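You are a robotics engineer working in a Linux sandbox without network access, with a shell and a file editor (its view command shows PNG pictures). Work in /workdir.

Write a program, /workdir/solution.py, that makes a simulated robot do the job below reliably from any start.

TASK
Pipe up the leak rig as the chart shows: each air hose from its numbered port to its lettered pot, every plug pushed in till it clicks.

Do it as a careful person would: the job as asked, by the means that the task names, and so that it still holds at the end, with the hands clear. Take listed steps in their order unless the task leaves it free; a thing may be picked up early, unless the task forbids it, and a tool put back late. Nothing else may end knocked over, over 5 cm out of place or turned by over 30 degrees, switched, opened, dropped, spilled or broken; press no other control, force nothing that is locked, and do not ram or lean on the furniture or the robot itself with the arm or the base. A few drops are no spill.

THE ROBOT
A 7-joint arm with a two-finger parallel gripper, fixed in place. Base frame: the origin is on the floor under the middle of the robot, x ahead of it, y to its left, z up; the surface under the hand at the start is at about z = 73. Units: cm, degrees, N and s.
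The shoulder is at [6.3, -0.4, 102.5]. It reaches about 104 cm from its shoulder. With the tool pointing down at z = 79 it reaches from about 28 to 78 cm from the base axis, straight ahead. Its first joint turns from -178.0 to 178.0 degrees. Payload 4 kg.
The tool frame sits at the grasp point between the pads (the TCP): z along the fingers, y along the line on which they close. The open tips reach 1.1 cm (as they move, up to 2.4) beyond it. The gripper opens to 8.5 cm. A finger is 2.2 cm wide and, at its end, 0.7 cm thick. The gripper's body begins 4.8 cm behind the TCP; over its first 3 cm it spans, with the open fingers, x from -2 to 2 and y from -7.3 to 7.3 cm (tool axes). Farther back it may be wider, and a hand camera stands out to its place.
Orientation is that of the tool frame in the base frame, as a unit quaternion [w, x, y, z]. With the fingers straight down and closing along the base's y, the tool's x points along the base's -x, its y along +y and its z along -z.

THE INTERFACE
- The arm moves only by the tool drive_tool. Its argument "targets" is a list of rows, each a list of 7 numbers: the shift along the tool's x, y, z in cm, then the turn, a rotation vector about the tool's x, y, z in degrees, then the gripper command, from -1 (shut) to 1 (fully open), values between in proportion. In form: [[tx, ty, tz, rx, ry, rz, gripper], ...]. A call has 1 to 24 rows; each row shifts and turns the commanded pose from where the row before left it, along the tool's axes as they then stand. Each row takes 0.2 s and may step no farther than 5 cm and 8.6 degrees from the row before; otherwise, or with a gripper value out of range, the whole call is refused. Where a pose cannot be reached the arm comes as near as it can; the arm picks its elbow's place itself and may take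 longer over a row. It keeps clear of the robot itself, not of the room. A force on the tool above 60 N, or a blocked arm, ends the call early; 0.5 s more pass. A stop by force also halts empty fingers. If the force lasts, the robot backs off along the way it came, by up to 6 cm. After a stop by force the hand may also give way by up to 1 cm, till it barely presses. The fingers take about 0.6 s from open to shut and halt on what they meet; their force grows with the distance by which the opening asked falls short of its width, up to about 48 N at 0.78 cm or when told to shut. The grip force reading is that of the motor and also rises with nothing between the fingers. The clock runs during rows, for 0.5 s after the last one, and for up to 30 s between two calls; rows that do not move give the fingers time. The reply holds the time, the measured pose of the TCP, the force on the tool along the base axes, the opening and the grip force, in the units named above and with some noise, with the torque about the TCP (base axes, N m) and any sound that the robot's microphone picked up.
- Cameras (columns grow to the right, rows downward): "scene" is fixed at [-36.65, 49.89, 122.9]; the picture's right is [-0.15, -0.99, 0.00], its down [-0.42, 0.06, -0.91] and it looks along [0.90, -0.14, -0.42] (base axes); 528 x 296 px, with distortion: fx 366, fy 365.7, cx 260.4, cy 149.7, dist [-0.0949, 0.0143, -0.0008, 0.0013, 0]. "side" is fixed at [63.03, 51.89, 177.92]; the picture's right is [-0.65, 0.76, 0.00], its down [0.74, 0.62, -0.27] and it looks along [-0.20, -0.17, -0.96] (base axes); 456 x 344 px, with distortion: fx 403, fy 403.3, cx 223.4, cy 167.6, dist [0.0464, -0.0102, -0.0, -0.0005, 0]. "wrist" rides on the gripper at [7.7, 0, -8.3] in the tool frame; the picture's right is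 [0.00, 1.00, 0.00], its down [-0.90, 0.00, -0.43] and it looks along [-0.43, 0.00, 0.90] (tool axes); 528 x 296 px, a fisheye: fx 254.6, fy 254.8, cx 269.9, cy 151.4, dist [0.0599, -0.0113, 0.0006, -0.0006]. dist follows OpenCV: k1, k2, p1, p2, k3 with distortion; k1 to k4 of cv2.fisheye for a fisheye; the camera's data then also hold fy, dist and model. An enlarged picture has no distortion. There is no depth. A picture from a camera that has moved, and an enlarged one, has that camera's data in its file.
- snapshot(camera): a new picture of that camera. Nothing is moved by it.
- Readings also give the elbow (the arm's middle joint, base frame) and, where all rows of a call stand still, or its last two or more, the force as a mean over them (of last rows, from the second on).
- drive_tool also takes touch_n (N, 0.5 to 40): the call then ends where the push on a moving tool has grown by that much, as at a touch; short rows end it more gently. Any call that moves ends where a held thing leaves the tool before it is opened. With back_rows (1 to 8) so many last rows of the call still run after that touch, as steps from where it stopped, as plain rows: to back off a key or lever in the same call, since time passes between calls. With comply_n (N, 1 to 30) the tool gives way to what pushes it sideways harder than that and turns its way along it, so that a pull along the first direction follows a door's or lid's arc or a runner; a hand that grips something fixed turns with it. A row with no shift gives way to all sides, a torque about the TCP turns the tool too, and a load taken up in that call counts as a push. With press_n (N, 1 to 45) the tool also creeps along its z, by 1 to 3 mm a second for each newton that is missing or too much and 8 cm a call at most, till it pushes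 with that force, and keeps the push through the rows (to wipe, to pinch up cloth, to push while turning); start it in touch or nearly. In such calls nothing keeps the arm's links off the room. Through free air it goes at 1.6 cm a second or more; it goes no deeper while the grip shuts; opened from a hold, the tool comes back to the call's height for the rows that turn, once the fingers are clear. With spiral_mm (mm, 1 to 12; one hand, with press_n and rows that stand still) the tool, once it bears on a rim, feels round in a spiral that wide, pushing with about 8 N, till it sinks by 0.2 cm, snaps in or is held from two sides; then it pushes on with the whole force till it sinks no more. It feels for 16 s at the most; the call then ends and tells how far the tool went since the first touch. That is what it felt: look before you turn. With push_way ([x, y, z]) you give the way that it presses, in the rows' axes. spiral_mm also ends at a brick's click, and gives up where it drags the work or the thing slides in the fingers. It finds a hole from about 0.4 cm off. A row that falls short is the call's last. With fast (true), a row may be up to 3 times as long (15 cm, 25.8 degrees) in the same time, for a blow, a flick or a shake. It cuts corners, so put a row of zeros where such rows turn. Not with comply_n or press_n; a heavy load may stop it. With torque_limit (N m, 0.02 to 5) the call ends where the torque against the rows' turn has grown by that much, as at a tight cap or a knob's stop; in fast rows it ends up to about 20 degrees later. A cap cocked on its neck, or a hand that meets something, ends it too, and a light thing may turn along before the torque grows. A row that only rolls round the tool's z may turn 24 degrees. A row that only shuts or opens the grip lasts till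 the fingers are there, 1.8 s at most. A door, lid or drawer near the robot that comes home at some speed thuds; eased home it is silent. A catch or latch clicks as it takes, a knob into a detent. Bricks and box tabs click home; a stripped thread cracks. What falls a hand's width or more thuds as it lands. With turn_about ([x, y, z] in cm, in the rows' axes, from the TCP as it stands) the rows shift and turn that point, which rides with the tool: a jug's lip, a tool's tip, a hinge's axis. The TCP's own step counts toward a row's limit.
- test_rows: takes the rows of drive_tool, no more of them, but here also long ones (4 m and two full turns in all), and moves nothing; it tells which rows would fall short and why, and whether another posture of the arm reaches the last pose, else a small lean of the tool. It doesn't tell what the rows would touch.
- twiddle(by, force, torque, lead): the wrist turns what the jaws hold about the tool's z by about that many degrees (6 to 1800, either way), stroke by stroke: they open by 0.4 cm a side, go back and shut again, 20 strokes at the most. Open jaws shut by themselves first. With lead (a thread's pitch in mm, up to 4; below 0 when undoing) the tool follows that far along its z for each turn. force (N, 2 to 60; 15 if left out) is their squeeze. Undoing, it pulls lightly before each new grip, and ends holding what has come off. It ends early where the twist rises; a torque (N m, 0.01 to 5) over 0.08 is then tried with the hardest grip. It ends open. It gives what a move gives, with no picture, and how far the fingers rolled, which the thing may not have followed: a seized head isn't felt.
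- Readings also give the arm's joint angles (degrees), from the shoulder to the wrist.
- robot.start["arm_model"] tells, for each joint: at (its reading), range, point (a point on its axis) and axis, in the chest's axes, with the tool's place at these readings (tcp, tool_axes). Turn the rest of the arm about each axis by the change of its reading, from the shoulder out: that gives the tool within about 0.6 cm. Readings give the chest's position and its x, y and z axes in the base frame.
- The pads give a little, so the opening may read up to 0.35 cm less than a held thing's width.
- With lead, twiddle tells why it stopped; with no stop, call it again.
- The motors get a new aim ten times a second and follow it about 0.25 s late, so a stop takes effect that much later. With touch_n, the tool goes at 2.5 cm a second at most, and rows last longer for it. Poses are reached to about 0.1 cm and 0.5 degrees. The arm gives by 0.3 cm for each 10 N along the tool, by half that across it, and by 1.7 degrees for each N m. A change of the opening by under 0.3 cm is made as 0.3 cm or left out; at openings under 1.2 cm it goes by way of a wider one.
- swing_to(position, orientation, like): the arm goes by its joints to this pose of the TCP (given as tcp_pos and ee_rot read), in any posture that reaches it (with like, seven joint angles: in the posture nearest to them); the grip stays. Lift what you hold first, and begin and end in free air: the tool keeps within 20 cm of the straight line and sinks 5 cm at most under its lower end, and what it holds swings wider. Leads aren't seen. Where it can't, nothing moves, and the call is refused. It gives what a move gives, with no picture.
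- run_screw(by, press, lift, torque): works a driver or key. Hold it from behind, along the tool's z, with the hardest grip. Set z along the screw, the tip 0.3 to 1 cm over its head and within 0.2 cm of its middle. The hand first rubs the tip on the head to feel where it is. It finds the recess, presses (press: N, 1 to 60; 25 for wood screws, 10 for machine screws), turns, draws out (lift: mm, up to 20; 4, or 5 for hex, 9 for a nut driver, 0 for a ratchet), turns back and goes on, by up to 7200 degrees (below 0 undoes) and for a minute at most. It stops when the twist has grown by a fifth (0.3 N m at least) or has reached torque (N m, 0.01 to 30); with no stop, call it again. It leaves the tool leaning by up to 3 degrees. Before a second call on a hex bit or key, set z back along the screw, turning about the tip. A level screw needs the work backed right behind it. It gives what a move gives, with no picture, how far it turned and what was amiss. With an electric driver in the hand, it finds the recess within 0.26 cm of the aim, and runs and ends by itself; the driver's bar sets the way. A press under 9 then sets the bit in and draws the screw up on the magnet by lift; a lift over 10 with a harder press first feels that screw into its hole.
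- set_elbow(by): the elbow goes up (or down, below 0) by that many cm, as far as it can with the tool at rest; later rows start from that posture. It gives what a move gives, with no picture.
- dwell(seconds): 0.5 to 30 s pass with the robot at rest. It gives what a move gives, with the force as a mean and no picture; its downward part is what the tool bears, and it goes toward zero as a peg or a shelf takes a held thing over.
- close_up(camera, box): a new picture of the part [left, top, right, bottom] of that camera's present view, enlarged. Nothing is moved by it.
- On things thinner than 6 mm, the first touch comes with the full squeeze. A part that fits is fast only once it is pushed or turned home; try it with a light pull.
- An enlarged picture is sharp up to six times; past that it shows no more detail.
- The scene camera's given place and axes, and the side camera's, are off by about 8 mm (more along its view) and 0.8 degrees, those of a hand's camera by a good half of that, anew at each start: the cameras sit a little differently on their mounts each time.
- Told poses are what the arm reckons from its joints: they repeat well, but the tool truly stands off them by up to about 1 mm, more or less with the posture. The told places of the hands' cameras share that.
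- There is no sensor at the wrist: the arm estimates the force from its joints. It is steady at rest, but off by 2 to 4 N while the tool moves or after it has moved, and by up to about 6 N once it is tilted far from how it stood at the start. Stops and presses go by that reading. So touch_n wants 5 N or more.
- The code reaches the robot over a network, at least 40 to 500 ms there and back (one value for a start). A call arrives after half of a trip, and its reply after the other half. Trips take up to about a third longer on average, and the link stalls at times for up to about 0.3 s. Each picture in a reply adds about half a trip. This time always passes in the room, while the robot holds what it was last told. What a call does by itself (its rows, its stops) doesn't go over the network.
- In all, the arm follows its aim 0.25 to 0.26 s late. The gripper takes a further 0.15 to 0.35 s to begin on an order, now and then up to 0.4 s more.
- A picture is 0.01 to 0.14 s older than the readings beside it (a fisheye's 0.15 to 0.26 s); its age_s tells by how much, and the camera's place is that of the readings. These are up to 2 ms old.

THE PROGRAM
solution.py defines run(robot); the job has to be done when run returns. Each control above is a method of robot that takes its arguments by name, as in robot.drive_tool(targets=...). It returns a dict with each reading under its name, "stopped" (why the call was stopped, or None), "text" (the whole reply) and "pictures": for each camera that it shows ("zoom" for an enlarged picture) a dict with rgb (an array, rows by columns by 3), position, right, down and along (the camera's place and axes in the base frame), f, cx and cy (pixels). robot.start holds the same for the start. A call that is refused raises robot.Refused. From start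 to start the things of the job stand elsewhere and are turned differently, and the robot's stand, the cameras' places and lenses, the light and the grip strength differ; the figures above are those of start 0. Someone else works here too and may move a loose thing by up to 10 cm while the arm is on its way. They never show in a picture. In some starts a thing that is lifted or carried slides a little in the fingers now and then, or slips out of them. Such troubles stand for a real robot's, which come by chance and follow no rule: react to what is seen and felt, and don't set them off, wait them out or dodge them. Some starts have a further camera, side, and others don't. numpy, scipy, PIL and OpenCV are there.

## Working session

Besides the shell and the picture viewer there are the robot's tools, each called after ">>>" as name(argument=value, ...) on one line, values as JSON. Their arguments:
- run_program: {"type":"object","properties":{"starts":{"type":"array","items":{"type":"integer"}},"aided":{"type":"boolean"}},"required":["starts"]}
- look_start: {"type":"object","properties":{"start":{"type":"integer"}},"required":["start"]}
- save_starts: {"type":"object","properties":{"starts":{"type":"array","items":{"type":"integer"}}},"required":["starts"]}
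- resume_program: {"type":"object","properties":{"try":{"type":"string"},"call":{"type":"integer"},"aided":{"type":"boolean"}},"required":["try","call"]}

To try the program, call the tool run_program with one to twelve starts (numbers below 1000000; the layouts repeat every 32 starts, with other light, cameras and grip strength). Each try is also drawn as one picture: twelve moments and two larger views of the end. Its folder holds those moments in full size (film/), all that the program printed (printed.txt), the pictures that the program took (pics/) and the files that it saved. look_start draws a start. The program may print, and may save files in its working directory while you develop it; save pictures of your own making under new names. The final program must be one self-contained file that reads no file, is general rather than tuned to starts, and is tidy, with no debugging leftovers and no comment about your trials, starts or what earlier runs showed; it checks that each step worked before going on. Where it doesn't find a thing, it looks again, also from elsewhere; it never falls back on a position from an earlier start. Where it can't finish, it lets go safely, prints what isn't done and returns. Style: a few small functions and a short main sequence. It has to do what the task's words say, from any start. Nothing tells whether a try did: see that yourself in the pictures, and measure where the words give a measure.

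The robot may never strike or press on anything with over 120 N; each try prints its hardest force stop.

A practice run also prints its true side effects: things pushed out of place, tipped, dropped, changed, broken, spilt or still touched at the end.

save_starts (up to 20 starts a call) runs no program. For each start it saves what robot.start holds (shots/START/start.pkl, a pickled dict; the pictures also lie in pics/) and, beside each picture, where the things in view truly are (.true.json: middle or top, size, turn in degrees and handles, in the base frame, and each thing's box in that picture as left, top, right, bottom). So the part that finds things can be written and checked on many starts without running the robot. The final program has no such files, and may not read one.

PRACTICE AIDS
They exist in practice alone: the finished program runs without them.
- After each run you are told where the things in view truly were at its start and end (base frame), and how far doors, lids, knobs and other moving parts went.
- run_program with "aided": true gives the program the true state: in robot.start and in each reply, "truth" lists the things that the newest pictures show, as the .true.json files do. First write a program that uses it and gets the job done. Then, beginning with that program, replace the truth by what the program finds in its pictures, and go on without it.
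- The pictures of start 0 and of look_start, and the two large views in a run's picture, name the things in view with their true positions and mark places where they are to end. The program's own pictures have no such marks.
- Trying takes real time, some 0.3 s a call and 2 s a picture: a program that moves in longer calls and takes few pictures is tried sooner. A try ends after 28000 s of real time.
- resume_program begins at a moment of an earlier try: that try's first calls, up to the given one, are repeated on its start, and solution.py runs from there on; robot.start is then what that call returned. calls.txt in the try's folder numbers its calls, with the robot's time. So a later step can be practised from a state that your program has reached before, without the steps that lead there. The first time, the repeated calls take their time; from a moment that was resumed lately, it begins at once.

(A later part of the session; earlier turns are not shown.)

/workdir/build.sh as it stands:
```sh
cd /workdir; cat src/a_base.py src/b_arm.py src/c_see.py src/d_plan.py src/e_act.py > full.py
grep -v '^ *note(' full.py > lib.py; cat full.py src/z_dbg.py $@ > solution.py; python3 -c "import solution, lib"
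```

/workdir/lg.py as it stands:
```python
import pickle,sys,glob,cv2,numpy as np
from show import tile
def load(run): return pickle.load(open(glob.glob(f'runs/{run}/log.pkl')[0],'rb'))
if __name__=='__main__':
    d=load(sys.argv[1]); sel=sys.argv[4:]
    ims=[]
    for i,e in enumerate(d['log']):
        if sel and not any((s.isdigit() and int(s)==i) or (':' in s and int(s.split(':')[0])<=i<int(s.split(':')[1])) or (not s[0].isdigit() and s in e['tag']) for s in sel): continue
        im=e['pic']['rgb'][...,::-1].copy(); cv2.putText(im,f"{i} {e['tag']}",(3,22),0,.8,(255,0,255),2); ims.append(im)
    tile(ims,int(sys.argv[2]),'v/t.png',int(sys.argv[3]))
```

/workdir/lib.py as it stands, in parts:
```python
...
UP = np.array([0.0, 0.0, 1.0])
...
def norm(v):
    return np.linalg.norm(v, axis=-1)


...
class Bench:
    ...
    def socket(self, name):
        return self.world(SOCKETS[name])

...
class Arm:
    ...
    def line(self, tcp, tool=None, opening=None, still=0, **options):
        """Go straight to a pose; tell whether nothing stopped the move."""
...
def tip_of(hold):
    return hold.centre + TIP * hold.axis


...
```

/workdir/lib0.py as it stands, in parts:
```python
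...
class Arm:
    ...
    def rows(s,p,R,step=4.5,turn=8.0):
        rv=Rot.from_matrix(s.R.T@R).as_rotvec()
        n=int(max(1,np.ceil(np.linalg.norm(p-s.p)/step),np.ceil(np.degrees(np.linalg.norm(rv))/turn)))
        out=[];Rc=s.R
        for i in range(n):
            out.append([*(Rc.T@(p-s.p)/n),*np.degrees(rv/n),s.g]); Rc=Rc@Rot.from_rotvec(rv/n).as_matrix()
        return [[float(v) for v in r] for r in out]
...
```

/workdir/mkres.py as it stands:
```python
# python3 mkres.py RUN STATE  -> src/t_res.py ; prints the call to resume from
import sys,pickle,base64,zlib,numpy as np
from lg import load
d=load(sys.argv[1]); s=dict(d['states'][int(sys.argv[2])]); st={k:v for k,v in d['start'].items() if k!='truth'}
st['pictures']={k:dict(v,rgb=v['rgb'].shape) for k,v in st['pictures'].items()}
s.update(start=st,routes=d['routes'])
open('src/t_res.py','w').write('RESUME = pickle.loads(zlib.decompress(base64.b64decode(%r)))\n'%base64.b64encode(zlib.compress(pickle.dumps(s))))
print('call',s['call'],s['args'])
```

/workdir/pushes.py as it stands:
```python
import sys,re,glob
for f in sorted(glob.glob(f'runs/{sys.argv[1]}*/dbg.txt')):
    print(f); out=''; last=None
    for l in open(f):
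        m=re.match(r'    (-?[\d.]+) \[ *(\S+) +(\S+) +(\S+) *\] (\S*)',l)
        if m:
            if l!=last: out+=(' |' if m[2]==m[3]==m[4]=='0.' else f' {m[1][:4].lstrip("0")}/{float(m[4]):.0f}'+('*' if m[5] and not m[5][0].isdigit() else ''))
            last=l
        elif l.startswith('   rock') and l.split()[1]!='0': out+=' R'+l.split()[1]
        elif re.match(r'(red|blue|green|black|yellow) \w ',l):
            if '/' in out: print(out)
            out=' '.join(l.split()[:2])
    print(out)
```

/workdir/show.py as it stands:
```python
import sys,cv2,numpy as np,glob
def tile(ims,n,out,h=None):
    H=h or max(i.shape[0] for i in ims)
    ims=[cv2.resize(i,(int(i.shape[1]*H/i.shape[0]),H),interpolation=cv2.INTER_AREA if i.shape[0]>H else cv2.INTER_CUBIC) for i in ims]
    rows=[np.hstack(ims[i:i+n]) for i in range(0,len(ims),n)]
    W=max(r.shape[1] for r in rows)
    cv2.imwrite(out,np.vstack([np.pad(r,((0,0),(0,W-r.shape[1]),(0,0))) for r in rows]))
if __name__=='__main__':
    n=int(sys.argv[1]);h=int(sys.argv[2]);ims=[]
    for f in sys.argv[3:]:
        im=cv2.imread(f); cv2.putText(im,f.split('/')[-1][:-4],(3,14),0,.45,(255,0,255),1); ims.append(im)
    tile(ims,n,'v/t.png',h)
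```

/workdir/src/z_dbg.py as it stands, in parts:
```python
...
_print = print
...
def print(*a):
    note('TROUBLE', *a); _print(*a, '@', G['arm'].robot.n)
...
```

```bash
cd /workdir && cat src/t_force.py; cat src/t_e3.py | head -30; python3 pushes.py 032_start2063; python3 pushes.py 032_start2061;  python3 pushes.py 032_start2056; sed -n 1,40p runs/032_start2048/dbg.txt | cut -c1-160; head -c 1500 runs/032_start2050/printed.txt
```

```text
_push, DONE = push, set()
def push(arm, hold, mouth, lean, at_rest, limit):
    n = len(arm.bench.seated)
    if n in (7, 9) and n not in DONE:
        if limit == 43: limit = 15
        if limit == 46: DONE.add(n); limit = 5; note('FORCED no click')
    return _push(arm, hold, mouth, lean, at_rest, limit)
_hat = hang_and_trail
def hang_and_trail(arm, bench, hold, landing, target, goal):
    swing, rows, far = arm.swing, [], []
    def spy(q, splits=2):
        swing(q, splits)
        held = arm.tcp + arm.tool @ hold.centre
        if len(bench.seated) not in (4, 6, 8) or norm((held - landing)[:2]) > 3 and not rows: return
        r = arm.robot.close_up(camera='scene', box=[0., 0., 527., 295.]); LOG.append(dict(tag=f"F@{arm.robot.n}", pic=r['pictures']['zoom'], truth=r.get('truth')))
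        T = r['truth']; k = min((i for i, t in enumerate(T) if t['name'] == 'hose plug'), key=lambda i: norm(T[i]['centre'] - held))
        o = [T[j] for j in (k - 1, k + 1) if 0 <= j < len(T) and T[j]['name'] == 'hose plug']
        rows.append(f"({norm((held - target)[:2]):.0f},{held[2] - 73:.0f})" + (f"->({norm((o[0]['centre'] - target)[:2]):.0f},{o[0]['centre'][2] - 73:.0f},t{o[0]['tilt']})" if o else ''))
    arm.swing = spy
    try: return _hat(arm, bench, hold, landing, target, goal)
    finally: del arm.swing; note('  TRACK', *rows)

def _run(robot):
    bench = Bench(table=73.0); arm = Arm(robot, bench)
    look_round(arm, bench)
    note('--- synthetic')
    base = np.array([30., 15, 20, 110, -70, -30, -30])
    arm.travel(base)
    def go(q):
        tcp, tool = (v[0] for v in arm.chain.forward(q[None])[:2])
        try:
            t = arm.reply['time']
            arm.take(robot.swing_to(position=tcp.tolist(), orientation=np.roll(Rotation.from_matrix(tool).as_quat(), 1).tolist(), like=q.tolist()))
            note('ok', q, arm.q, round(arm.reply['time'] - t, 1))
        except robot.Refused: pass
    for j6 in (-20, -12, -8, -5, -2, 0, 2, 5, 8, 12, 20, -20, 20, -10, 10, -40, 40):
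        q = base.copy(); q[5] = j6; go(q)
    for j2 in (10, 6, 3, 0, -3, -10, 15):
        q = base.copy(); q[5] = 40; q[1] = j2; go(q)
    for j4 in (60, 30, 20, 12, 8, 5, 30):
        q = base.copy(); q[5] = 60; q[1] = 50; q[3] = j4; go(q)
runs/032_start2063/dbg.txt
yellow D | .05/-0 .21/1 .28/5 .3/6 .35/9 .59/10 .63/12 .63/13 .63/14 .7/18 .7/19 .77/25 .78/30 1.01/30 1.24/32* 1.27/32*
yellow 2 | .07/-1 .24/3 .29/3 .4/3 .53/5 .62/8 .66/10 .72/13 .74/12 .81/17 1.12/17* 1.23/19* 1.22/25* 1.24/31* 1.3/33*
black 5 | .03/1 .21/2 .29/4 .39/8 .57/10 .6/10 .69/13 .7/13 .74/16 .83/23 1.23/20* 1.24/25* 1.24/30* 1.25/36*
black C | .07/0 .18/2 .22/3 .29/6 .36/9 .56/10 .58/12 .59/14 .62/13 .7/17 .68/22 .86/24 .87/27 .92/31 .95/35 1.1/36 1.58/36 1.61/39 1.63/43 | .49/1 .7/3 .7/3 .7/7 .7/10 .7/12 .7/17 .7/20 .71/24 .7/28 .71/32 .71/34*
red 1 | -0.0/1 .23/-0 .31/2 .37/5 .47/8 .64/8 .68/12 .75/14 .74/15 .8/18 1.01/18 1.3/21* 1.3/27* 1.31/33*
red B | .02/-0 .2/2 .25/3 .35/3 .53/6 .62/8 .64/9 .71/11 .75/13 .74/12 .81/15 1.15/16* 1.23/19* 1.23/23* 1.24/27* 1.23/32* 1.25/35*
green A | -0.0/0 .16/1 .28/4 .36/4 .39/6 .63/5 .67/10 .69/9 .74/13 .78/12 .8/13 .85/18 1.26/16* 1.27/22* 1.28/25* 1.29/27* 1.3/32*
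green 3 | .05/-1 .22/0 .25/2 .3/4 .39/9 .62/9 .63/13 .66/11 .69/14 .72/19 .73/24 .98/26 1.27/26* 1.28/29* 1.29/35*
blue E | .0/2 .19/2 .27/4 .32/5 .36/8 .39/10 .46/12 .68/12 .68/13 .69/13 .73/18 .78/23 .82/24 .87/30 .92/33 1.1/35 1.26/37 1.35/39 1.44/42 1.45/47 | .42/2 .64/2 .8/3 .79/3 .8/5 .79/10 .79/12 .79/14 .79/17 .79/22 .82/27 .83/30 .83/34 .83/36 .85/42 .86/46
blue E | .49/-1 .67/-1 .82/-0 .83/4 .77/4 .77/6 .77/8 .77/12 .77/16 .77/22 .78/22 .78/26 .79/30 .8/34 .81/38 .82/44 .83/47
blue E | .45/1 .63/-0 .77/2 .79/5 .73/6 .72/10 .71/12 .71/15 .73/19 .73/22 .73/26 .74/29 .76/33 .78/37 .85/40 .85/44 .84/48
blue E | .04/-1 .2/1 .26/5 .32/8 .39/10 .43/10 .65/9 .66/11 .7/14 .68/15 .71/16 .76/22 .84/26 1.25/24* 1.25/26* 1.25/31* 1.26/35*
blue 4 | .08/-2 .19/1 .3/2 .34/5 .43/7 .65/8 .69/12 .73/14 .74/14 .79/19 .85/22 1.27/22* 1.32/26* 1.34/34*
runs/032_start2061/dbg.txt
yellow D | .06/0 .13/3 .21/5 .25/6 .36/9 .51/10 .52/12 .58/14 .59/15 .62/17 .71/22 .92/25 1.16/24* 1.16/29* 1.17/33*
yellow 2 | .05/-0 .2/1 .23/3 .34/7 .41/9 .54/10 .55/14 .56/14 .64/19 .74/23 .8/28 .79/34 1.08/37 1.09/40 1.15/46 | .79/2 .8/6 .66/9 .66/13 .67/20 .67/26 .67/31 .75/37 .76/42 .77/48
yellow 2 | .52/-0 .71/-0 .91/1 1.08/1 1.29/2 1.45/1 1.64/1 1.88/2
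yellow 2 | .02/-0 .09/2 .17/5 .26/8 .45/9 .48/12 .48/12 .53/17 .56/22 R5 .63/19 .65/25 1.08/25* 1.09/30* 1.12/37*
black 5 | .04/-0 .18/3 .21/5 .28/8 .54/9 .54/11 .59/14 .59/16 .68/20 .68/25 .96/27 1.17/27* 1.17/33*
red 1 | .03/0 .17/1 .25/3 .4/6 .5/7 .62/10 .65/13 .68/13 .77/17 1.0/18 1.22/21* 1.22/27* 1.22/33*
red B | .07/1 .19/2 .27/5 .35/7 .52/7 .57/9 .62/12 .62/12 .68/14 .76/17 1.11/17* 1.2/19* 1.2/25* 1.22/30* 1.23/35*
green A | .04/-0 .19/2 .3/3 .35/5 .46/8 .63/8 .66/10 .7/12 .73/13 .72/14 .77/18 .88/21 .89/25 1.3/24* 1.31/28* 1.31/32* 1.34/36*
green 3 | .0/1 .2/2 .32/5 .37/6 .57/8 .62/10 .67/13 .68/13 .76/17 1.09/20* 1.2/22* 1.22/28* 1.24/34*
blue E | .05/1 .18/2 .23/5 .26/8 .32/10 .41/12 .57/12 .58/13 .63/17 .64/21 .71/25 .72/28 1.09/29* 1.22/30* 1.23/34*
blue 4 | .03/-1 .2/1 .23/4 .35/8 .37/12 .42/12 .42/14 .64/15 .7/21 .85/26 1.23/23* 1.23/28* 1.24/34*
black C
runs/032_start2056/dbg.txt
yellow D | .09/1 .16/1 .21/4 .22/6 .3/8 .32/7 .54/9 .55/11 .56/14 .57/14 .62/15 .63/19 .65/22 .78/24 .77/28 .78/31 .83/34 1.28/33*
yellow 2 | -0.0/2 -0.0/6 -0.0/9 -0.0/12 | .0/2 -0.0/5 .0/9 .01/12 | -0.0/3 -0.0/7 -0.0/10 -0.0/13 | -0.0/2 -0.0/6 -0.0/9 -0.0/13 | -0.0/2 -0.0/6 -0.0/8 -0.0/10 -0.0/13 | .02/1 .02/4 .02/7 .02/10 .03/14 | .05/1 .05/4 .05/8 .06/10 .05/12 | .06/2 .07/5 .06/7 .06/9 .07/13 | .06/1 .06/5 .06/8 .05/10 .06/12
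yellow 2 | .04/0 .21/3 .26/4 .33/7 .43/7 .54/8 .59/11 .62/13 .65/14 .69/17 .86/20 .98/20 1.19/24* 1.19/27* 1.2/32* 1.2/36*
black 5 | .0/0 .2/2 .22/3 .25/5 .33/8 .37/11 .44/13 .45/11 .46/14 .66/16 .69/19 .74/23 .75/27 .88/30 1.26/29* 1.27/33*
black C | .03/0 .09/3 .3/4 .33/4 .34/7 .36/8 .61/9 .62/10 .62/12 .63/12 .64/14 .7/16 .75/20 .77/24 1.0/25 1.25/24* 1.26/28* 1.27/31* 1.29/34*
red 1 | .06/-0 .1/3 .11/6 .36/5 .4/9 .43/10 .62/11 .64/14 .64/13 .69/17 .72/20 .79/23 .87/27 .89/31 1.34/30* 1.34/33*
red B | .05/1 .21/2 .22/4 .24/5 .28/7 .35/7 .36/9 .58/10 .58/12 .58/15 .6/15 .61/17 .69/20 .7/24 .85/26 .85/28 .87/31 1.22/31* 1.23/32*
green A | .1/-0 .22/-0 .23/2 .35/3 .42/6 .46/8 .49/10 .51/10 .72/11 .73/13 .72/12 .76/16 .81/19 .8/22 .92/25 .93/28 .94/31 .95/34 1.07/36 1.34/35 1.53/36 1.55/41 | .63/-0 .67/2 .68/3 .63/3 .62/7 .62/8 .62/11 .62/12 .62/16 .63/20 .63/23 .63/26 .65/28 .66/32 .68/34 .68/37
green A | .5/-0 .66/1 .68/3 .7/4 .61/6 .6/8 .61/10 .61/12 .61/13 .61/17 .6/20 .61/23 .61/27 .61/30 .62/32 .63/36 .63/38 1.0/39*
green 3 | .05/0 .17/3 .17/6 .17/8 .18/12 | .03/-0 .18/0 .18/4 .18/8 .18/13 | .06/-1 .25/-0 .42/3 .45/5 .5/7 .57/8 .71/8 .72/11 .76/14 .78/14 .82/17 .87/21 .96/25 .99/28 1.46/26* 1.47/30* 1.5/34*
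blue E | -0.0/-1 .18/1 .22/2 .26/5 .31/6 .35/8 .4/10 .42/11 .65/11 .65/14 .65/14 .66/17 .7/18 .74/22 .78/26 .79/28 1.26/27* 1.27/29* 1.28/32*
blue 4 | .05/-0 .2/2 .28/3 .4/5 .59/6 .6/8 .65/10 .69/12 .75/14 .76/14 .82/17 1.17/16* 1.21/21* 1.22/25* 1.23/29* 1.24/32*
rig [ 42.52  36.75  73.07 -45.04  -0.19   0.5    0.69  -0.04  -0.07  -0.13] 69 0.008546400401371107 0.04306891881398603
== state 0 call 71 t=141 real=112
yellow D [(array([21.47, -1.98,  0.76]), array([-0.97, -0.22,  0.  ]), 1.0), (array([20.48,  2.29,  0.74]), array([-0.97, -0.23,  0.  ]), 1.0)] (50, 3.4, 0.0, a
  fetch None drag None
  look [ 0.01 -0.02 -0.04] [-0.01 -0.    0.01] 1.0 []
  short [-0.03  0.   -0.  ] [-0.1  2.4  2.2]
  look [-0.02 -0.02  0.  ] [-0.   -0.    0.01] 1.0 []
  look [-0.05 -0.01  0.08] [-0.01 -0.01  0.01] 1.0 []
  lean [-1.    0.09  0.  ] far end [26.33  4.6   0.75] [61. 71.  0. 37. 45. 93. 63.] 1.1
  carry miss 0.2 room 5.0 mast 0.0 jump 8.0
  look [-0.05  0.    0.08] [ 0.01 -0.01 -0.01] 1.0 []
    -0.14 [0. 0. 0.]  1.48
    0.01 [ 0.4 -0.4  0.6]  1.48
    0.12 [ 1.2 -0.6  2.8]  1.48
    0.12 [ 1.2 -0.6  2.8]  1.48
    0.2 [-0.9 -0.7  6.3]  1.48
    0.23 [0.2 0.1 8. ]  1.48
    0.29 [-0.3 -0.4 10.1]  1.48
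    0.29 [-1.  -0.9 12.1]  1.48
   rock 0
    0.29 [-1.  -0.9 12.2]  1.48
    0.53 [-1.6 -1.6 12.7]  1.48
    0.53 [-0.5 -0.3 15.7]  1.48
    0.58 [-1.5 -0.8 19.1]  1.48
   rock 5
    0.63 [-0.8  1.  18.3]  1.48
    0.63 [-0.8  1.  18.3]  1.48
    0.63 [-0.7 -0.1 22.4]  1.48
    0.65 [-0.1 -1.2 26.6]  1.48
    0.87 [ 0.2 -0.4 28.4]  1.48
   heard snap @ 135
    1.13 [-0.1 -0.6 28.2] snap 1.48
    1.14 [-1.1 -1.6 31.6] snap 1.48
    1.14 [-1.6 -0.9 35.4] snap 1.48
== state 1 call 142 t=246 real=240
yellow 2 [(array([17.77,  9.35,  1.05]), array([ 0.49, -0.8 , -0.35]), 1.0)] (66, 3.4, 0.12, array([ 0.1, -1. ]), 1.0, 5.9, array([  28.,   68.,    0.,   43.,  
  fetch None drag None
  look [ 0.01  0.01 -0.1 ] [ 0.02  0.01 -0.06] 1.0 []
  short [ 0.03  0.05 -0.02] [1.6 0.2 2.5]
  look [-0.01  0.01 -0.06] [ 0.01  0.   -0.02] 1.0 []
yellow hose, socket 2: the plug did not click @ 255
yellow hose, socket 2: the plug did not click @ 304
yellow hose, socket 2: the plug did not find the hole @ 451
yellow hose, socket 2: the hose caught on something @ 511
yellow hose, socket 2: the hose caught on something @ 550
all ten plugs are home @ 1360
seated D5C1BA3E42 goes 19 real 3246
```

```bash
cd /workdir && cat > src/t_pull.py <<'E'
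def click_home(arm, bench, colour, hold, socket, lean):
    mouth = bench.socket(socket)
    def depth(): return (mouth - arm.tcp - arm.tool @ tip_of(hold))[2]
    def tz():
        r = arm.robot.close_up(camera='wrist', box=[200., 100., 340., 240.])
        T = [t for t in r.get('truth') or [] if t['name'] == 'hose plug']
        return T and min(T, key=lambda t: norm(t['centre'] - mouth))
    home = depth(); _print('home', home, arm.force, tz())
    for lift_by in (0.1, 0.17, 0.25, 0.33, 0.42, 0.55):
        arm.heard = ''; out = []
        for _ in range(30):
            arm.line(arm.aim[0] + UP * (0.3 if arm.force[2] > 5 else 0.1), still=2)
            out.append(f"{home - depth():.2f}/{arm.force[2]:.0f}{arm.heard}")
            if home - depth() > lift_by + 0.08: break
        _print('PULL', lift_by, *out)
        for _ in range(8):
            if arm.force[2] > -1.5: break
            arm.line(arm.aim[0] + UP * 0.03 * arm.force[2], still=2)
        arm.line(arm.aim[0], still=5); t = tz()
        _print(' rest', round(home - depth(), 2), arm.force, t and t['centre'], arm.heard)
        arm.heard = ''; out = []
        for _ in range(30):
            arm.line(arm.aim[0] - UP * 0.2, still=2)
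            out.append(f"{home - depth():.2f}/{arm.force[2]:.0f}{arm.heard}")
            if arm.force[2] > 33: break
        _print(' PUSH', *out)
    raise KeyError('experiment')
E
python3 mkres.py 032_start2048 0 && sh build.sh src/t_res.py src/t_pull.py
```

```text
call 71 ('yellow', 'D', None, 0)
```

>>> resume_program(try="032_start2048", call=71, aided=true)

```text
start 2048: the program ran to its end; ended at 595 s after 381 calls; force stops 0; side effects: lr yellow hose a is still touched; picture: runs/033_start2048/film.png
truly, at the start (base frame, cm): air hose middle [21.2, 58.3, 73.3]; hose plug middle [24.6, 49.2, 73.7], turned 48.0 degrees; hose plug middle [28.2, 51.6, 73.7], turned 57.0 degrees; air hose middle [65.4, 17.0, 73.3]; hose plug middle [56.2, 20.2, 73.7], turned -134.0 degrees; hose plug middle [58.5, 23.9, 73.7], turned 91.0 degrees; air hose middle [23.5, 65.1, 73.3]; hose plug middle [29.4, 57.5, 73.7], turned 83.0 degrees; hose plug middle [32.2, 60.9, 73.7], turned -158.0 degrees; air hose middle [81.0, 27.7, 73.3]; hose plug middle [71.6, 30.0, 73.7], turned -169.0 degrees; hose plug middle [73.6, 33.9, 73.7], turned 75.0 degrees; air hose middle [30.7, 70.4, 73.3]; hose plug middle [35.8, 62.2, 73.7], turned 83.0 degrees; hose plug middle [38.9, 65.3, 73.7], turned 162.0 degrees
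truly, at the end (base frame, cm): air hose middle [21.2, 58.3, 73.3]; hose plug middle [24.6, 49.2, 73.7], turned 48.0 degrees; hose plug middle [28.2, 51.6, 73.7], turned 57.0 degrees; air hose middle [62.9, 39.1, 81.8]; hose plug middle [55.8, 41.8, 80.1], turned -55.0 degrees; hose plug middle [60.9, 30.6, 74.1], turned -29.0 degrees; air hose middle [23.5, 65.1, 73.3]; hose plug middle [29.4, 57.5, 73.7], turned 83.0 degrees; hose plug middle [32.2, 60.9, 73.7], turned -158.0 degrees; air hose middle [81.0, 27.7, 73.3]; hose plug middle [71.6, 30.0, 73.7], turned -169.0 degrees; hose plug middle [73.6, 33.9, 73.7], turned 75.0 degrees; air hose middle [30.7, 70.4, 73.3]; hose plug middle [35.8, 62.2, 73.7], turned 83.0 degrees; hose plug middle [38.9, 65.3, 73.7], turned 162.0 degrees; hose chart middle [55.4, 74.0, 86.3], turned -29.0 degrees
rest 0.08 [ 8.41  7.05 -0.73] [55.8, 41.7, 80.2] 
 PUSH 0.08/2 0.08/3 0.08/6 0.07/9 0.07/12 0.07/14 0.06/17 0.07/20 0.06/22 0.03/25 0.02/27 0.01/30 0.00/32 -0.04/34
PULL 0.17 -0.05/30 -0.05/26 -0.05/22 -0.06/18 -0.05/15 -0.05/11 -0.06/7 -0.03/3 -0.04/2 -0.03/1 -0.03/-1 -0.03/-2 -0.04/-4 -0.03/-5 -0.03/-6 -0.02/-8 -0.02/-9 -0.01/-11 -0.02/-11 -0.02/-13 -0.01/-14 -0.01/-15 -0.00/-16 -0.00/-16 0.01/-16 0.01/-17 0.01/-17 0.01/-17 0.02/-17 0.02/-17
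 rest 0.0 [ 8.49  5.88 -1.26] [55.8, 41.7, 80.1] 
 PUSH 0.01/1 0.01/4 0.01/7 0.01/9 0.01/12 0.01/15 0.00/17 -0.00/20 -0.02/22 -0.02/25 -0.05/27 -0.04/30 -0.05/33 -0.06/35
PULL 0.25 -0.06/31 -0.06/27 -0.06/23 -0.06/19 -0.07/15 -0.06/12 -0.06/8 -0.05/4 -0.06/3 -0.06/1 -0.05/-0 -0.05/-1 -0.05/-3 -0.05/-4 -0.05/-5 -0.05/-7 -0.05/-8 -0.04/-9 -0.04/-11 -0.03/-12 -0.04/-13 -0.03/-15 -0.03/-16 -0.03/-16 -0.01/-16 -0.02/-16 -0.02/-16 -0.01/-16 -0.01/-16 -0.01/-16
 rest 0.01 [ 7.98  3.39 -0.77] [55.8, 41.7, 80.1] 
 PUSH 0.02/2 0.01/4 0.01/7 0.01/10 0.00/13 0.00/15 -0.00/18 -0.01/20 -0.02/22 -0.03/25 -0.03/27 -0.03/30 -0.04/33 -0.05/35
PULL 0.33 -0.05/32 -0.05/28 -0.06/24 -0.05/20 -0.05/16 -0.05/13 -0.05/9 -0.06/4 -0.05/3 -0.05/2 -0.05/0 -0.06/-1 -0.05/-2 -0.05/-4 -0.05/-5 -0.05/-6 -0.05/-8 -0.05/-9 -0.04/-10 -0.04/-12 -0.04/-13 -0.03/-14 -0.03/-14 -0.02/-15 -0.02/-15 -0.02/-15 0.01/-15 0.01/-16 0.01/-16 0.02/-16
 rest 0.02 [ 8.9   2.21 -0.97] [55.8, 41.8, 80.1] 
 PUSH 0.02/1 0.02/4 0.01/7 0.02/10 0.01/13 0.00/14 -0.00/17 -0.01/20 -0.01/22 -0.02/25 -0.02/28 -0.05/30 -0.06/33 -0.06/35
PULL 0.42 -0.05/32 -0.06/28 -0.06/24 -0.06/20 -0.07/16 -0.06/11 -0.06/8 -0.07/3 -0.04/2 -0.04/1 -0.04/0 -0.04/-1 -0.04/-2 -0.04/-4 -0.04/-5 -0.04/-6 -0.03/-7 -0.03/-9 -0.03/-10 -0.03/-11 -0.03/-13 -0.03/-13 -0.02/-14 -0.02/-14 -0.02/-14 -0.02/-14 -0.02/-14 -0.02/-14 -0.01/-15 -0.02/-15
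 rest -0.01 [ 7.56 -0.89 -0.27] [55.8, 41.8, 80.1] 
 PUSH -0.01/2 -0.00/5 -0.01/8 -0.01/10 -0.02/12 -0.02/15 -0.02/17 -0.01/20 -0.02/23 -0.02/25 -0.03/28 -0.04/31 -0.05/33 -0.06/36
PULL 0.55 -0.08/32 -0.09/28 -0.07/24 -0.08/20 -0.08/16 -0.09/12 -0.08/8 -0.08/4 -0.08/2 -0.08/1 -0.09/-1 -0.08/-2 -0.08/-3 -0.08/-4 -0.08/-6 -0.08/-7 -0.07/-8 -0.08/-10 -0.07/-11 -0.07/-12 -0.07/-13 -0.06/-13 -0.06/-13 -0.06/-13 -0.06/-13 -0.06/-14 -0.06/-14 -0.06/-14 -0.05/-14 -0.05/-14
 rest -0.04 [ 7.29 -2.2  -1.31] [55.8, 41.8, 80.2] 
 PUSH -0.05/2 -0.04/4 -0.04/7 -0.04/10 -0.05/12 -0.06/15 -0.06/18 -0.06/20 -0.06/23 -0.06/26 -0.07/28 -0.06/30 -0.07/32 -0.08/35
seated  goes 1 real 615
```

```bash
cd /workdir && head -5 runs/033_start2048/printed.txt; tail -5 runs/033_start2048/calls.txt | cut -c1-250; grep -n '!!' runs/033_start2048/dbg.txt | head
```

```text
home 1.255385125969454 [ 0.39  2.64 35.29] {'name': 'hose plug', 'centre': [55.9, 41.7, 80.1], 'size': [1.5, 1.5, 4.6], 'yaw': -51.0, 'tilt': 3, 'foot_top_z': [77.8, 82.5]}
PULL 0.1 0.00/32 -0.00/28 -0.01/24 -0.01/20 -0.00/16 -0.01/12 -0.01/8 -0.01/4 -0.00/2 -0.00/1 -0.00/-1 -0.00/-2 0.00/-3 0.00/-5 0.00/-6 0.01/-7 0.01/-9 0.02/-10 0.02/-10 0.01/-12 0.02/-13 0.06/-14 0.06/-15 0.06/-17 0.06/-18 0.07/-17 0.08/-17 0.07/-17 0.08/-17 0.08/-17
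 rest 0.08 [ 8.41  7.05 -0.73] [55.8, 41.7, 80.2] 
 PUSH 0.08/2 0.08/3 0.08/6 0.07/9 0.07/12 0.07/14 0.06/17 0.07/20 0.06/22 0.03/25 0.02/27 0.01/30 0.00/32 -0.04/34
PULL 0.17 -0.05/30 -0.05/26 -0.05/22 -0.06/18 -0.05/15 -0.05/11 -0.06/7 -0.03/3 -0.04/2 -0.03/1 -0.03/-1 -0.03/-2 -0.04/-4 -0.03/-5 -0.03/-6 -0.02/-8 -0.02/-9 -0.01/-11 -0.02/-11 -0.02/-13 -0.01/-14 -0.01/-15 -0.00/-16 -0.00/-16 0.01/-16 0.01/-17 0.01/-17 0.01/-17 0.02/-17 0.02/-17
448 590.6 s drive_tool
449 591.8 s drive_tool
450 592.9 s drive_tool
451 594.1 s drive_tool
452 595.2 s drive_tool
```

```bash
cd /workdir && python3 - <<'E'
s=open('src/t_pull.py').read()
s=s.replace("(0.1, 0.17, 0.25, 0.33, 0.42, 0.55)","(0.1, 0.2, 0.33, 0.5)").replace("(0.3 if arm.force[2] > 5 else 0.1)","(0.8 if arm.force[2] > 5 else 0.35)").replace("range(30):\n            arm.line(arm.aim[0] + UP","range(20):\n            arm.line(arm.aim[0] + UP").replace("UP * 0.2,","UP * 0.35,").replace("0.03 * arm.force","0.05 * arm.force")
open('src/t_pull.py','w').write(s)
E
sh build.sh src/t_res.py src/t_pull.py
```

```text
(no output)
```

>>> resume_program(try="032_start2048", call=71, aided=true)

```text
start 2048: the program ran to its end; ended at 393 s after 203 calls; force stops 0; side effects: lr yellow hose a is still touched; picture: runs/034_start2048/film.png
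truly, at the start (base frame, cm): air hose middle [21.2, 58.3, 73.3]; hose plug middle [24.6, 49.2, 73.7], turned 48.0 degrees; hose plug middle [28.2, 51.6, 73.7], turned 57.0 degrees; air hose middle [65.4, 17.0, 73.3]; hose plug middle [56.2, 20.2, 73.7], turned -134.0 degrees; hose plug middle [58.5, 23.9, 73.7], turned 91.0 degrees; air hose middle [23.5, 65.1, 73.3]; hose plug middle [29.4, 57.5, 73.7], turned 83.0 degrees; hose plug middle [32.2, 60.9, 73.7], turned -158.0 degrees; air hose middle [81.0, 27.7, 73.3]; hose plug middle [71.6, 30.0, 73.7], turned -169.0 degrees; hose plug middle [73.6, 33.9, 73.7], turned 75.0 degrees; air hose middle [30.7, 70.4, 73.3]; hose plug middle [35.8, 62.2, 73.7], turned 83.0 degrees; hose plug middle [38.9, 65.3, 73.7], turned 162.0 degrees
truly, at the end (base frame, cm): air hose middle [21.2, 58.3, 73.3]; hose plug middle [24.6, 49.2, 73.7], turned 48.0 degrees; hose plug middle [28.2, 51.6, 73.7], turned 57.0 degrees; air hose middle [63.2, 39.6, 81.4]; hose plug middle [55.9, 41.8, 80.1], turned -51.0 degrees; hose plug middle [61.1, 30.6, 74.0], turned -26.0 degrees; air hose middle [23.5, 65.1, 73.3]; hose plug middle [29.4, 57.5, 73.7], turned 83.0 degrees; hose plug middle [32.2, 60.9, 73.7], turned -158.0 degrees; air hose middle [81.0, 27.7, 73.3]; hose plug middle [71.6, 30.0, 73.7], turned -169.0 degrees; hose plug middle [73.6, 33.9, 73.7], turned 75.0 degrees; air hose middle [30.7, 70.4, 73.3]; hose plug middle [35.8, 62.2, 73.7], turned 83.0 degrees; hose plug middle [38.9, 65.3, 73.7], turned 162.0 degrees; hose chart middle [55.4, 74.0, 86.3], turned -29.0 degrees
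home 1.1535756181509593 [-0.3   1.13 35.43] {'name': 'hose plug', 'centre': [55.8, 41.8, 80.1], 'size': [1.5, 1.5, 4.6], 'yaw': -56.0, 'tilt': 1, 'foot_top_z': [77.8, 82.4]}
PULL 0.1 -0.01/24 -0.01/14 -0.02/5 -0.02/-1 -0.02/-5 -0.01/-11 -0.01/-15 0.01/-17 0.01/-17 0.02/-18 0.02/-18 0.02/-18 0.03/-18 0.05/-18 0.05/-5 0.04/-9 0.06/-14 0.06/-15 0.06/-16 0.06/-17
 rest 0.07 [ 2.37  4.01 -0.88] [55.8, 41.7, 80.1] 
 PUSH 0.07/5 0.07/9 0.07/13 0.04/18 0.03/22 0.02/28 0.00/32 0.00/36
PULL 0.2 -0.01/25 -0.02/14 -0.03/4 -0.02/-0 -0.04/-4 -0.04/-9 -0.02/-13 0.02/-15 0.03/-16 0.04/-16 0.03/-17 0.04/-17 0.05/-18 0.04/-18 0.06/-4 0.05/-9 0.05/-13 0.06/-14 0.06/-16 0.06/-16
 rest 0.06 [ 4.07  3.39 -0.2 ] [55.8, 41.7, 80.2] 
 PUSH 0.06/6 0.06/10 0.06/15 0.04/19 0.02/22 0.01/26 0.02/31 0.02/35
PULL 0.33 0.01/25 0.01/14 -0.00/3 0.00/-1 0.00/-6 0.01/-11 0.00/-15 0.02/-16 0.05/-17 0.07/-18 0.08/-18 0.08/-18 0.08/-18 0.11/-18 0.11/-6 0.11/-10 0.12/-15 0.13/-16 0.13/-17 0.14/-18
 rest 0.11 [ 4.54  4.08 -0.64] [55.8, 41.7, 80.2] 
 PUSH 0.11/4 0.11/9 0.11/14 0.10/18 0.08/23 0.07/26 0.06/30 0.04/34
PULL 0.5 0.04/25 0.04/14 0.02/4 0.02/-1 0.02/-6 0.02/-10 0.04/-15 0.06/-16 0.10/-17 0.11/-18 0.10/-18 0.10/-19 0.10/-19 0.13/-19 0.13/-6 0.13/-11 0.16/-16 0.16/-17 0.16/-18 0.17/-18
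 rest 0.17 [2.48 3.44 0.03] [55.8, 41.7, 80.2] 
 PUSH 0.19/5 0.19/9 0.19/15 0.18/18 0.13/22 0.11/27 0.08/32 0.07/36
seated  goes 1 real 316
```

```bash
cd /workdir && awk '/== state 2/,/== state 3/' runs/032_start2050/dbg.txt | cut -c1-130 | tail -48; sed -n 200,262p runs/032_start2050/calls.txt | awk '{printf "%s:%s:%s ", $1,$2,substr($4,1,5)}'; echo; awk '/== state 1/,/== state 2/' runs/032_start2061/dbg.txt | cut -c1-130 | tail -45; sed -n 165,222p runs/032_start2061/calls.txt | awk '{printf "%s:%s:%s ", $1,$2,substr($4,1,5)}'
```

```text
  short [-0.03  0.03  0.05] [-0.1 -0.9  1.1]
  look [ 0.03 -0.   -0.02] [-0. -0.  0.] 1.0 []
  look [-0.02  0.06  0.05] [-0.05  0.    0.06] 1.0 []
  lean [-0.91  0.42  0.  ] far end [ 6.   13.    6.05] [67. 58.  0. 68. 29. 90. 33.] 1.2
  carry miss 0.2 room 2.7 mast 0.0 jump 17.0
  look [-0.06 -0.07 -0.06] [-0.01 -0.    0.01] 0.92 []
    -0.18 [0. 0. 0.]  1.48
    0.01 [-0.1  0.7  1.9]  1.48
    0.13 [0.6 1.7 2.6]  1.48
    0.13 [0.6 1.7 2.6]  1.48
    0.17 [-0.5  0.8  5.6]  1.48
    0.25 [-1.4  0.4  8.4]  1.48
    0.49 [ 0.1 -0.2  8.8]  1.48
    0.5 [ 0.3 -0.2 11.3]  1.48
    0.54 [-0.3 -0.7 13.7]  1.48
   rock 0
    0.54 [ 0.1 -0.8 13.5]  1.48
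    0.59 [-0.4 -1.6 18.4]  1.48
    0.59 [-0.4 -1.6 18.4]  1.48
    0.6 [-1.  -0.3 25.3]  1.48
    0.68 [-1.2 -0.8 28.8]  1.48
    0.69 [-0.4 -1.4 34.1]  1.48
    0.85 [-1.1 -1.  37.2]  1.48
    1.18 [-1. -1. 37.]  1.48
    1.28 [ 0.2 -0.8 40.2]  1.48
    1.38 [-1.  -0.4 42.4]  1.48
    1.4 [ 0.3 -0.1 46.4]  1.48
   !! drive_tool stopped in row 3: the force on the tool changed by as much as was asked; the commanded pose now lies on the row's
    0.75 [0. 0. 0.]  1.04
    0.78 [-0.4  0.5  4. ]  1.08
    0.66 [-0.8  0.7  6.4]  0.64
    0.66 [-0.9 -0.2 11. ]  0.64
    0.66 [ 0.5  0.6 14.6]  0.64
    0.66 [-1.8 -1.  20.8]  0.64
    0.67 [-0.3 -0.2 25.8]  0.64
    0.67 [-0.6 -1.2 31.1]  0.64
    0.68 [-0.3 -0.8 36.2]  0.64
    0.69 [-0.3 -0.  41.4]  0.64
    0.73 [-1.  -1.7 46.5]  0.64
   !! drive_tool stopped in row 2: the force on the tool changed by as much as was asked; the commanded pose now lies on the row's
   !! drive_tool stopped in row 2: the force on the tool changed by as much as was asked; the commanded pose now lies on the row's
   !! drive_tool stopped in row 2: the force on the tool changed by as much as was asked; the commanded pose now lies on the row's
   !! drive_tool stopped in row 2: the force on the tool changed by as much as was asked; the commanded pose now lies on the row's
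TROUBLE yellow hose, socket 2: the plug did not click
   !! drive_tool stopped in row 2: the force on the tool changed by as much as was asked; the commanded pose now lies on the row's
   !! drive_tool stopped in row 2: the force on the tool changed by as much as was asked; the commanded pose now lies on the row's
   !! drive_tool stopped in row 2: the force on the tool changed by as much as was asked; the commanded pose now lies on the row's
== state 3 call 262 t=470 real=624
200:379.6:dwell 201:379.9:close 202:381.6:swing 203:383.0:swing 204:385.6:swing 205:388.1:swing 206:390.8:swing 207:393.4:swing 208:394.8:swing 209:396.1:swing 210:397.3:swing 211:398.4:swing 212:398.7:close 213:400.3:dwell 214:400.6:close 215:402.5:drive 216:404.1:drive 217:405.7:drive 218:407.1:drive 219:408.5:drive 220:409.8:drive 221:411.2:drive 222:412.6:drive 223:413.9:drive 224:415.3:drive 225:416.6:drive 226:418.0:drive 227:419.4:drive 228:420.7:drive 229:422.1:drive 230:423.4:drive 231:424.8:drive 232:426.1:drive 233:427.6:drive 234:428.7:drive 235:430.5:drive 236:432.9:drive 237:434.6:drive 238:436.2:drive 239:437.6:drive 240:439.6:drive 241:440.9:drive 242:442.2:drive 243:443.6:drive 244:445.0:drive 245:446.3:drive 246:447.7:drive 247:449.0:drive 248:450.4:drive 249:451.5:drive 250:453.3:drive 251:454.9:drive 252:456.5:drive 253:457.9:drive 254:459.6:drive 255:459.8:close 256:460.9:drive 257:462.2:drive 258:463.8:drive 259:465.4:drive 260:466.9:drive 261:470.0:drive 262:470.3:close 
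    1.22 [-0.7 -1.3 28.3] snap 1.48
    1.24 [-0.7 -0.6 33.9] snap 1.48
  home D [-0.03 -0.06 -0.02] [ 0.    0.02 -1.  ] 0.87
  home 2 [ 0.03  0.   -0.15] [ 0.05 -0.04 -1.  ] 0.73
  home 5 [ 0.11 -0.09  0.06] [ 0.02  0.01 -1.  ] 0.9
  home 1 [ 0.   -0.04  0.04] [-0.03 -0.02 -1.  ] 0.56
  home B [ 0.03 -0.    0.07] [-0.    0.03 -1.  ] 0.85
  home A [-0.02  0.02  0.05] [-0.04  0.04 -1.  ] 0.37
  home 3 [0.03 0.02 0.01] [ 0.02  0.01 -1.  ] 0.26
== state 18 call 1367 t=2589 real=2525
blue E [(array([22.22,  8.57,  0.8 ]), array([-0.97, -0.23, -0.  ]), 1.0), (array([23.01,  4.82,  0.8 ]), array([-0.98, -0.19,  0.
  fetch None drag None
  look [0.01 0.08 0.04] [-0.01 -0.    0.01] 1.0 []
  short [-0.02 -0.02  0.06] [-1.4 -0.1  1. ]
  look [-0.03 -0.03  0.01] [ 0.01 -0.   -0.01] 1.0 []
  look [-0.04 -0.03  0.03] [ 0.01 -0.01 -0.01] 0.98 []
  lean [-1.    0.09  0.  ] far end [25.28 -4.54  0.75] [ 46.  54. -19.  76.  56.  80.  45.] 2.5
  carry miss 0.2 room 4.1 mast 0.0 jump 10.0
  look [-0.14 -0.03  0.04] [-0. -0.  0.] 0.87 []
    -0.2 [0. 0. 0.]  1.48
    0.05 [ 0.6 -0.7  1. ]  1.48
    0.18 [ 0.  -0.5  2.2]  1.48
    0.23 [-0.2 -0.9  5.4]  1.48
    0.23 [-0.2 -0.9  5.4]  1.48
    0.26 [-0.8 -1.5  8.1]  1.48
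    0.32 [-0.1 -0.5 10.3]  1.48
    0.41 [-0.  -0.6 11.8]  1.48
    0.57 [-0.5  1.1 12.1]  1.48
   rock 0
    0.58 [ 0.3  0.5 12.8]  1.48
    0.63 [-1.5 -1.2 16.9]  1.48
    0.64 [-1.6 -0.9 21.3]  1.48
    0.64 [-1.6 -0.9 21.3]  1.48
    0.71 [-0.6 -0.5 24.6]  1.48
    0.72 [-2.1  0.3 28.2]  1.48
   heard snap @ 1425
    1.09 [-0.4 -1.3 29.1] snap 1.48
    1.22 [ 0.2 -1.2 29.9] snap 1.48
    1.23 [ 0.1 -0.5 34. ] snap 1.48
== state 19 call 1432 t=2688 real=2642
blue 4 [(array([17.26,  7.59,  1.04]), array([-0.01, -0.97, -0.24]), 0.81)] (50, 2.6, 0.39, array([ 0.4, -0.9]), 0.9, 20.7, array(
  fetch (-105, 3.4, -0.24, array([ 0.5, -0.9]), 1.0, 7.0, array([  9.,  47.,   0., 110., -78.,  29., 108.])) drag (-110, 3.4, -0.2
  short [-0.03 -0.02 -0.04] [ 1.1 -1.  -0.1]
TROUBLE blue hose, socket 4: the fingers closed to 0.0 cm instead of 0.44
== state 20 call 1456 t=2740 real=2681
165:331.0:close 166:332.7:swing 167:334.3:swing 168:336.9:swing 169:339.4:swing 170:342.0:swing 171:344.5:swing 172:345.9:swing 173:347.4:swing 174:348.6:swing 175:349.7:swing 176:349.9:close 177:351.4:dwell 178:351.8:close 179:353.7:drive 180:355.2:drive 181:356.6:drive 182:357.9:drive 183:359.2:drive 184:360.6:drive 185:361.9:drive 186:363.2:drive 187:364.6:drive 188:365.9:drive 189:367.2:drive 190:368.5:drive 191:369.8:drive 192:371.1:drive 193:372.4:drive 194:373.6:drive 195:375.0:drive 196:376.2:drive 197:377.9:drive 198:380.6:drive 199:382.3:drive 200:383.8:drive 201:385.1:drive 202:386.4:drive 203:388.1:drive 204:389.4:drive 205:390.7:drive 206:392.1:drive 207:393.4:drive 208:394.7:drive 209:396.0:drive 210:397.3:drive 211:398.4:drive 212:400.1:drive 213:401.7:drive 214:403.3:drive 215:407.8:drive 216:408.0:close 217:409.1:drive 218:410.3:drive 219:412.8:drive 220:417.4:drive 221:417.6:close 222:419.8:drive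 
```

```bash
cd /workdir && cat > solution.py <<'E'
import numpy as np
from scipy.spatial.transform import Rotation
np.set_printoptions(precision=2, suppress=True)
def run(robot):
    r = robot.start; tool = Rotation.from_quat(np.roll(r['ee_rot'], -1)).as_matrix(); p0 = np.array(r['tcp_pos'])
    def go(steps, tag):
        r = robot.drive_tool(targets=[[*map(float, s @ tool), 0, 0, 0, -1] for s in steps] + [[0, 0, 0, 0, 0, 0, -1]] * 2)
        print(tag, np.array(r['tcp_pos']) - p0, r.get('mean force'), r.get('heard'), r['stopped'])
        return r
    print(r['force'], r['grip_width'])
    for rad in (0.15, 0.3, 0.45, 0.6):
        a = np.radians(np.arange(0, 361, 45)); P = np.vstack([np.zeros(3), rad * np.c_[np.cos(a), np.sin(a), 0 * a], np.zeros(3)])
        r = go(np.diff(P, axis=0), rad)
        while r['mean force'][2] < 30: r = go([np.array([0, 0, -0.3])], ' down')
E
```

```text
(no output)
```

>>> resume_program(try="032_start2050", call=228)

```text
start 2050: the program ran to its end; ended at 433 s after 4 calls; force stops 0; side effects: lr yellow hose b is still touched; lr yellow hose is still touched; picture: runs/035_start2050/film.png
truly, at the start (base frame, cm): air hose middle [11.7, 47.6, 73.3]; hose plug middle [20.8, 44.3, 73.7], turned -103.0 degrees; hose plug middle [21.3, 48.6, 73.7], turned -100.0 degrees; air hose middle [64.6, 4.7, 73.3]; hose plug middle [57.1, 10.9, 73.7], turned -155.0 degrees; hose plug middle [60.6, 13.5, 73.7], turned 76.0 degrees; air hose middle [24.3, 53.1, 73.3]; hose plug middle [29.3, 44.8, 73.7], turned 145.0 degrees; hose plug middle [32.5, 47.9, 73.7], turned 130.0 degrees; air hose middle [71.1, 8.4, 73.3]; hose plug middle [65.0, 16.0, 73.7], turned 161.0 degrees; hose plug middle [68.9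, 17.9, 73.7], turned 38.0 degrees; air hose middle [34.1, 64.4, 73.3]; hose plug middle [38.0, 55.5, 73.7], turned 72.0 degrees; hose plug middle [41.5, 58.1, 73.7], turned 124.0 degrees
truly, at the end (base frame, cm): air hose middle [11.7, 47.6, 73.3]; hose plug middle [20.8, 44.3, 73.7], turned -103.0 degrees; hose plug middle [21.3, 48.6, 73.7], turned -100.0 degrees; air hose middle [44.4, 34.2, 80.6]; hose plug middle [55.8, 34.7, 80.1], turned -61.0 degrees; hose plug middle [38.2, 33.9, 78.4], turned 175.0 degrees; air hose middle [24.3, 53.1, 73.3]; hose plug middle [29.3, 44.8, 73.7], turned 145.0 degrees; hose plug middle [32.5, 47.9, 73.7], turned 130.0 degrees; air hose middle [71.1, 8.4, 73.3]; hose plug middle [65.0, 16.0, 73.7], turned 161.0 degrees; hose plug middle [68.9, 17.9, 73.7], turned 38.0 degrees; air hose middle [34.1, 64.4, 73.3]; hose plug middle [38.0, 55.5, 73.7], turned 72.0 degrees; hose plug middle [41.5, 58.1, 73.7], turned 124.0 degrees; hose chart middle [56.3, 65.5, 86.3], turned -48.0 degrees
[0.3, -2.4, 35.7] 1.48
0.15 [ 0.01  0.01 -0.02] [-0.14, -2.61, 35.97] None None
0.3 [ 0.    0.   -0.05] [0.69, -1.32, 34.24] None None
0.45 [ 0.    0.03 -0.1 ] [-0.27, -2.22, 35.48] None None
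0.6 [-0.01  0.03 -0.22] [-0.34, -1.74, 33.06] None None
```

>>> resume_program(try="032_start2061", call=192)

```text
start 2061: the program ran to its end; ended at 384 s after 4 calls; force stops 0; side effects: lr yellow hose b is still touched; lr yellow hose is still touched; picture: runs/036_start2061/film.png
truly, at the start (base frame, cm): air hose middle [9.8, 48.8, 73.3]; hose plug middle [15.3, 40.7, 73.7], turned 62.0 degrees; hose plug middle [18.3, 44.0, 73.7], turned 74.0 degrees; air hose middle [50.6, 2.8, 73.3]; hose plug middle [44.7, 10.6, 73.7], turned -172.0 degrees; hose plug middle [48.8, 12.4, 73.7], turned 49.0 degrees; air hose middle [16.6, 55.2, 73.3]; hose plug middle [21.7, 47.0, 73.7], turned 80.0 degrees; hose plug middle [24.8, 50.1, 73.7], turned 133.0 degrees; air hose middle [64.2, 13.4, 73.3]; hose plug middle [55.0, 16.5, 73.7], turned -174.0 degrees; hose plug middle [57.3, 20.2, 73.7], turned 71.0 degrees; air hose middle [22.9, 67.8, 73.3]; hose plug middle [27.1, 59.1, 73.7], turned 74.0 degrees; hose plug middle [30.5, 61.8, 73.7], turned 126.0 degrees; hose chart middle [52.8, 62.3, 86.3], turned -44.0 degrees
truly, at the end (base frame, cm): air hose middle [9.8, 48.8, 73.3]; hose plug middle [15.3, 40.7, 73.7], turned 62.0 degrees; hose plug middle [18.3, 44.0, 73.7], turned 74.0 degrees; air hose middle [37.1, 34.3, 80.4]; hose plug middle [48.7, 34.7, 80.1], turned -40.0 degrees; hose plug middle [31.1, 33.9, 78.3], turned 133.0 degrees; air hose middle [16.6, 55.2, 73.3]; hose plug middle [21.7, 47.0, 73.7], turned 80.0 degrees; hose plug middle [24.8, 50.1, 73.7], turned 133.0 degrees; air hose middle [64.2, 13.5, 73.3]; hose plug middle [55.2, 17.0, 73.7], turned -179.0 degrees; hose plug middle [57.3, 20.2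, 73.8], turned 85.0 degrees; air hose middle [22.9, 67.8, 73.3]; hose plug middle [27.1, 59.1, 73.7], turned 74.0 degrees; hose plug middle [30.5, 61.8, 73.7], turned 126.0 degrees; hose chart middle [52.8, 62.3, 86.3], turned -44.0 degrees
[-2.2, -0.7, 36.2] 1.48
0.15 [ 0.    0.01 -0.03] [-2.42, -1.23, 36.75] None None
0.3 [-0.02  0.05 -0.06] [-2.27, -0.27, 34.95] None None
0.45 [-0.02  0.06 -0.23] [-1.68, -1.83, 32.3] None None
0.6 [-0.02  0.05 -0.26] [-3.19, -1.32, 30.53] None None
```

```bash
cd /workdir && python3 - <<'E'
from dev import *
ims=[]
for r,c in (('032_start2050',214),('032_start2061',178)):
    d=load(r)
    print([e['tag'] for e in d['log']][20:45])
    for e in d['log']:
        n=int(e['tag'].split('@')[1])
        if c-3<=n<=c+45: 
            im=e['pic']['rgb']; ims.append(cv2.resize(np.ascontiguousarray(im[...,::-1]),(int(im.shape[1]*330/im.shape[0]),330)))
            print(r,e['tag'])
W=1500; rows=[[]]
for im in ims:
    if sum(i.shape[1] for i in rows[-1])+im.shape[1]>W: rows.append([])
    rows[-1].append(im)
out=np.vstack([np.pad(np.hstack(r),((0,0),(0,W-sum(i.shape[1] for i in r)),(0,0))) for r in rows]); cv2.imwrite('v/j.png',out)
E
```

```text
['pick@86', 'look_at_hold@90', 'S-hang_and_trail@107', 'look_at_hold@109', 'S-let_go@132', 'scan@137', 'scan@141', 'scan@144', 'pick@149', 'pick@153', 'look_at_hold@157', 'S-arch_over@168', 'S-let_go@174', 'scan@178', 'scan@182', 'scan@185', 'pick@193', 'pick@197', 'look_at_hold@201', 'S-arch_over@212', 'look_at_hold@214', 'S-let_go@255', 'S-let_go@262', 'left_standing@267', 'left_standing@271']
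032_start2050 S-arch_over@212
032_start2050 look_at_hold@214
032_start2050 S-let_go@255
['pick@93', 'look_at_hold@97', 'S-hang_and_trail@114', 'look_at_hold@116', 'S-let_go@138', 'scan@143', 'scan@146', 'scan@149', 'pick@157', 'pick@161', 'look_at_hold@165', 'S-arch_over@176', 'look_at_hold@178', 'S-let_go@216', 'S-let_go@221', 'left_standing@227', 'left_standing@231', 'left_standing@235', 'S-let_go@261', 'S-let_go@266', 'left_standing@271', 'left_standing@275', 'left_standing@278', 'left_standing@282', 'left_standing@286']
032_start2061 S-arch_over@176
032_start2061 look_at_hold@178
032_start2061 S-let_go@216
032_start2061 S-let_go@221
```

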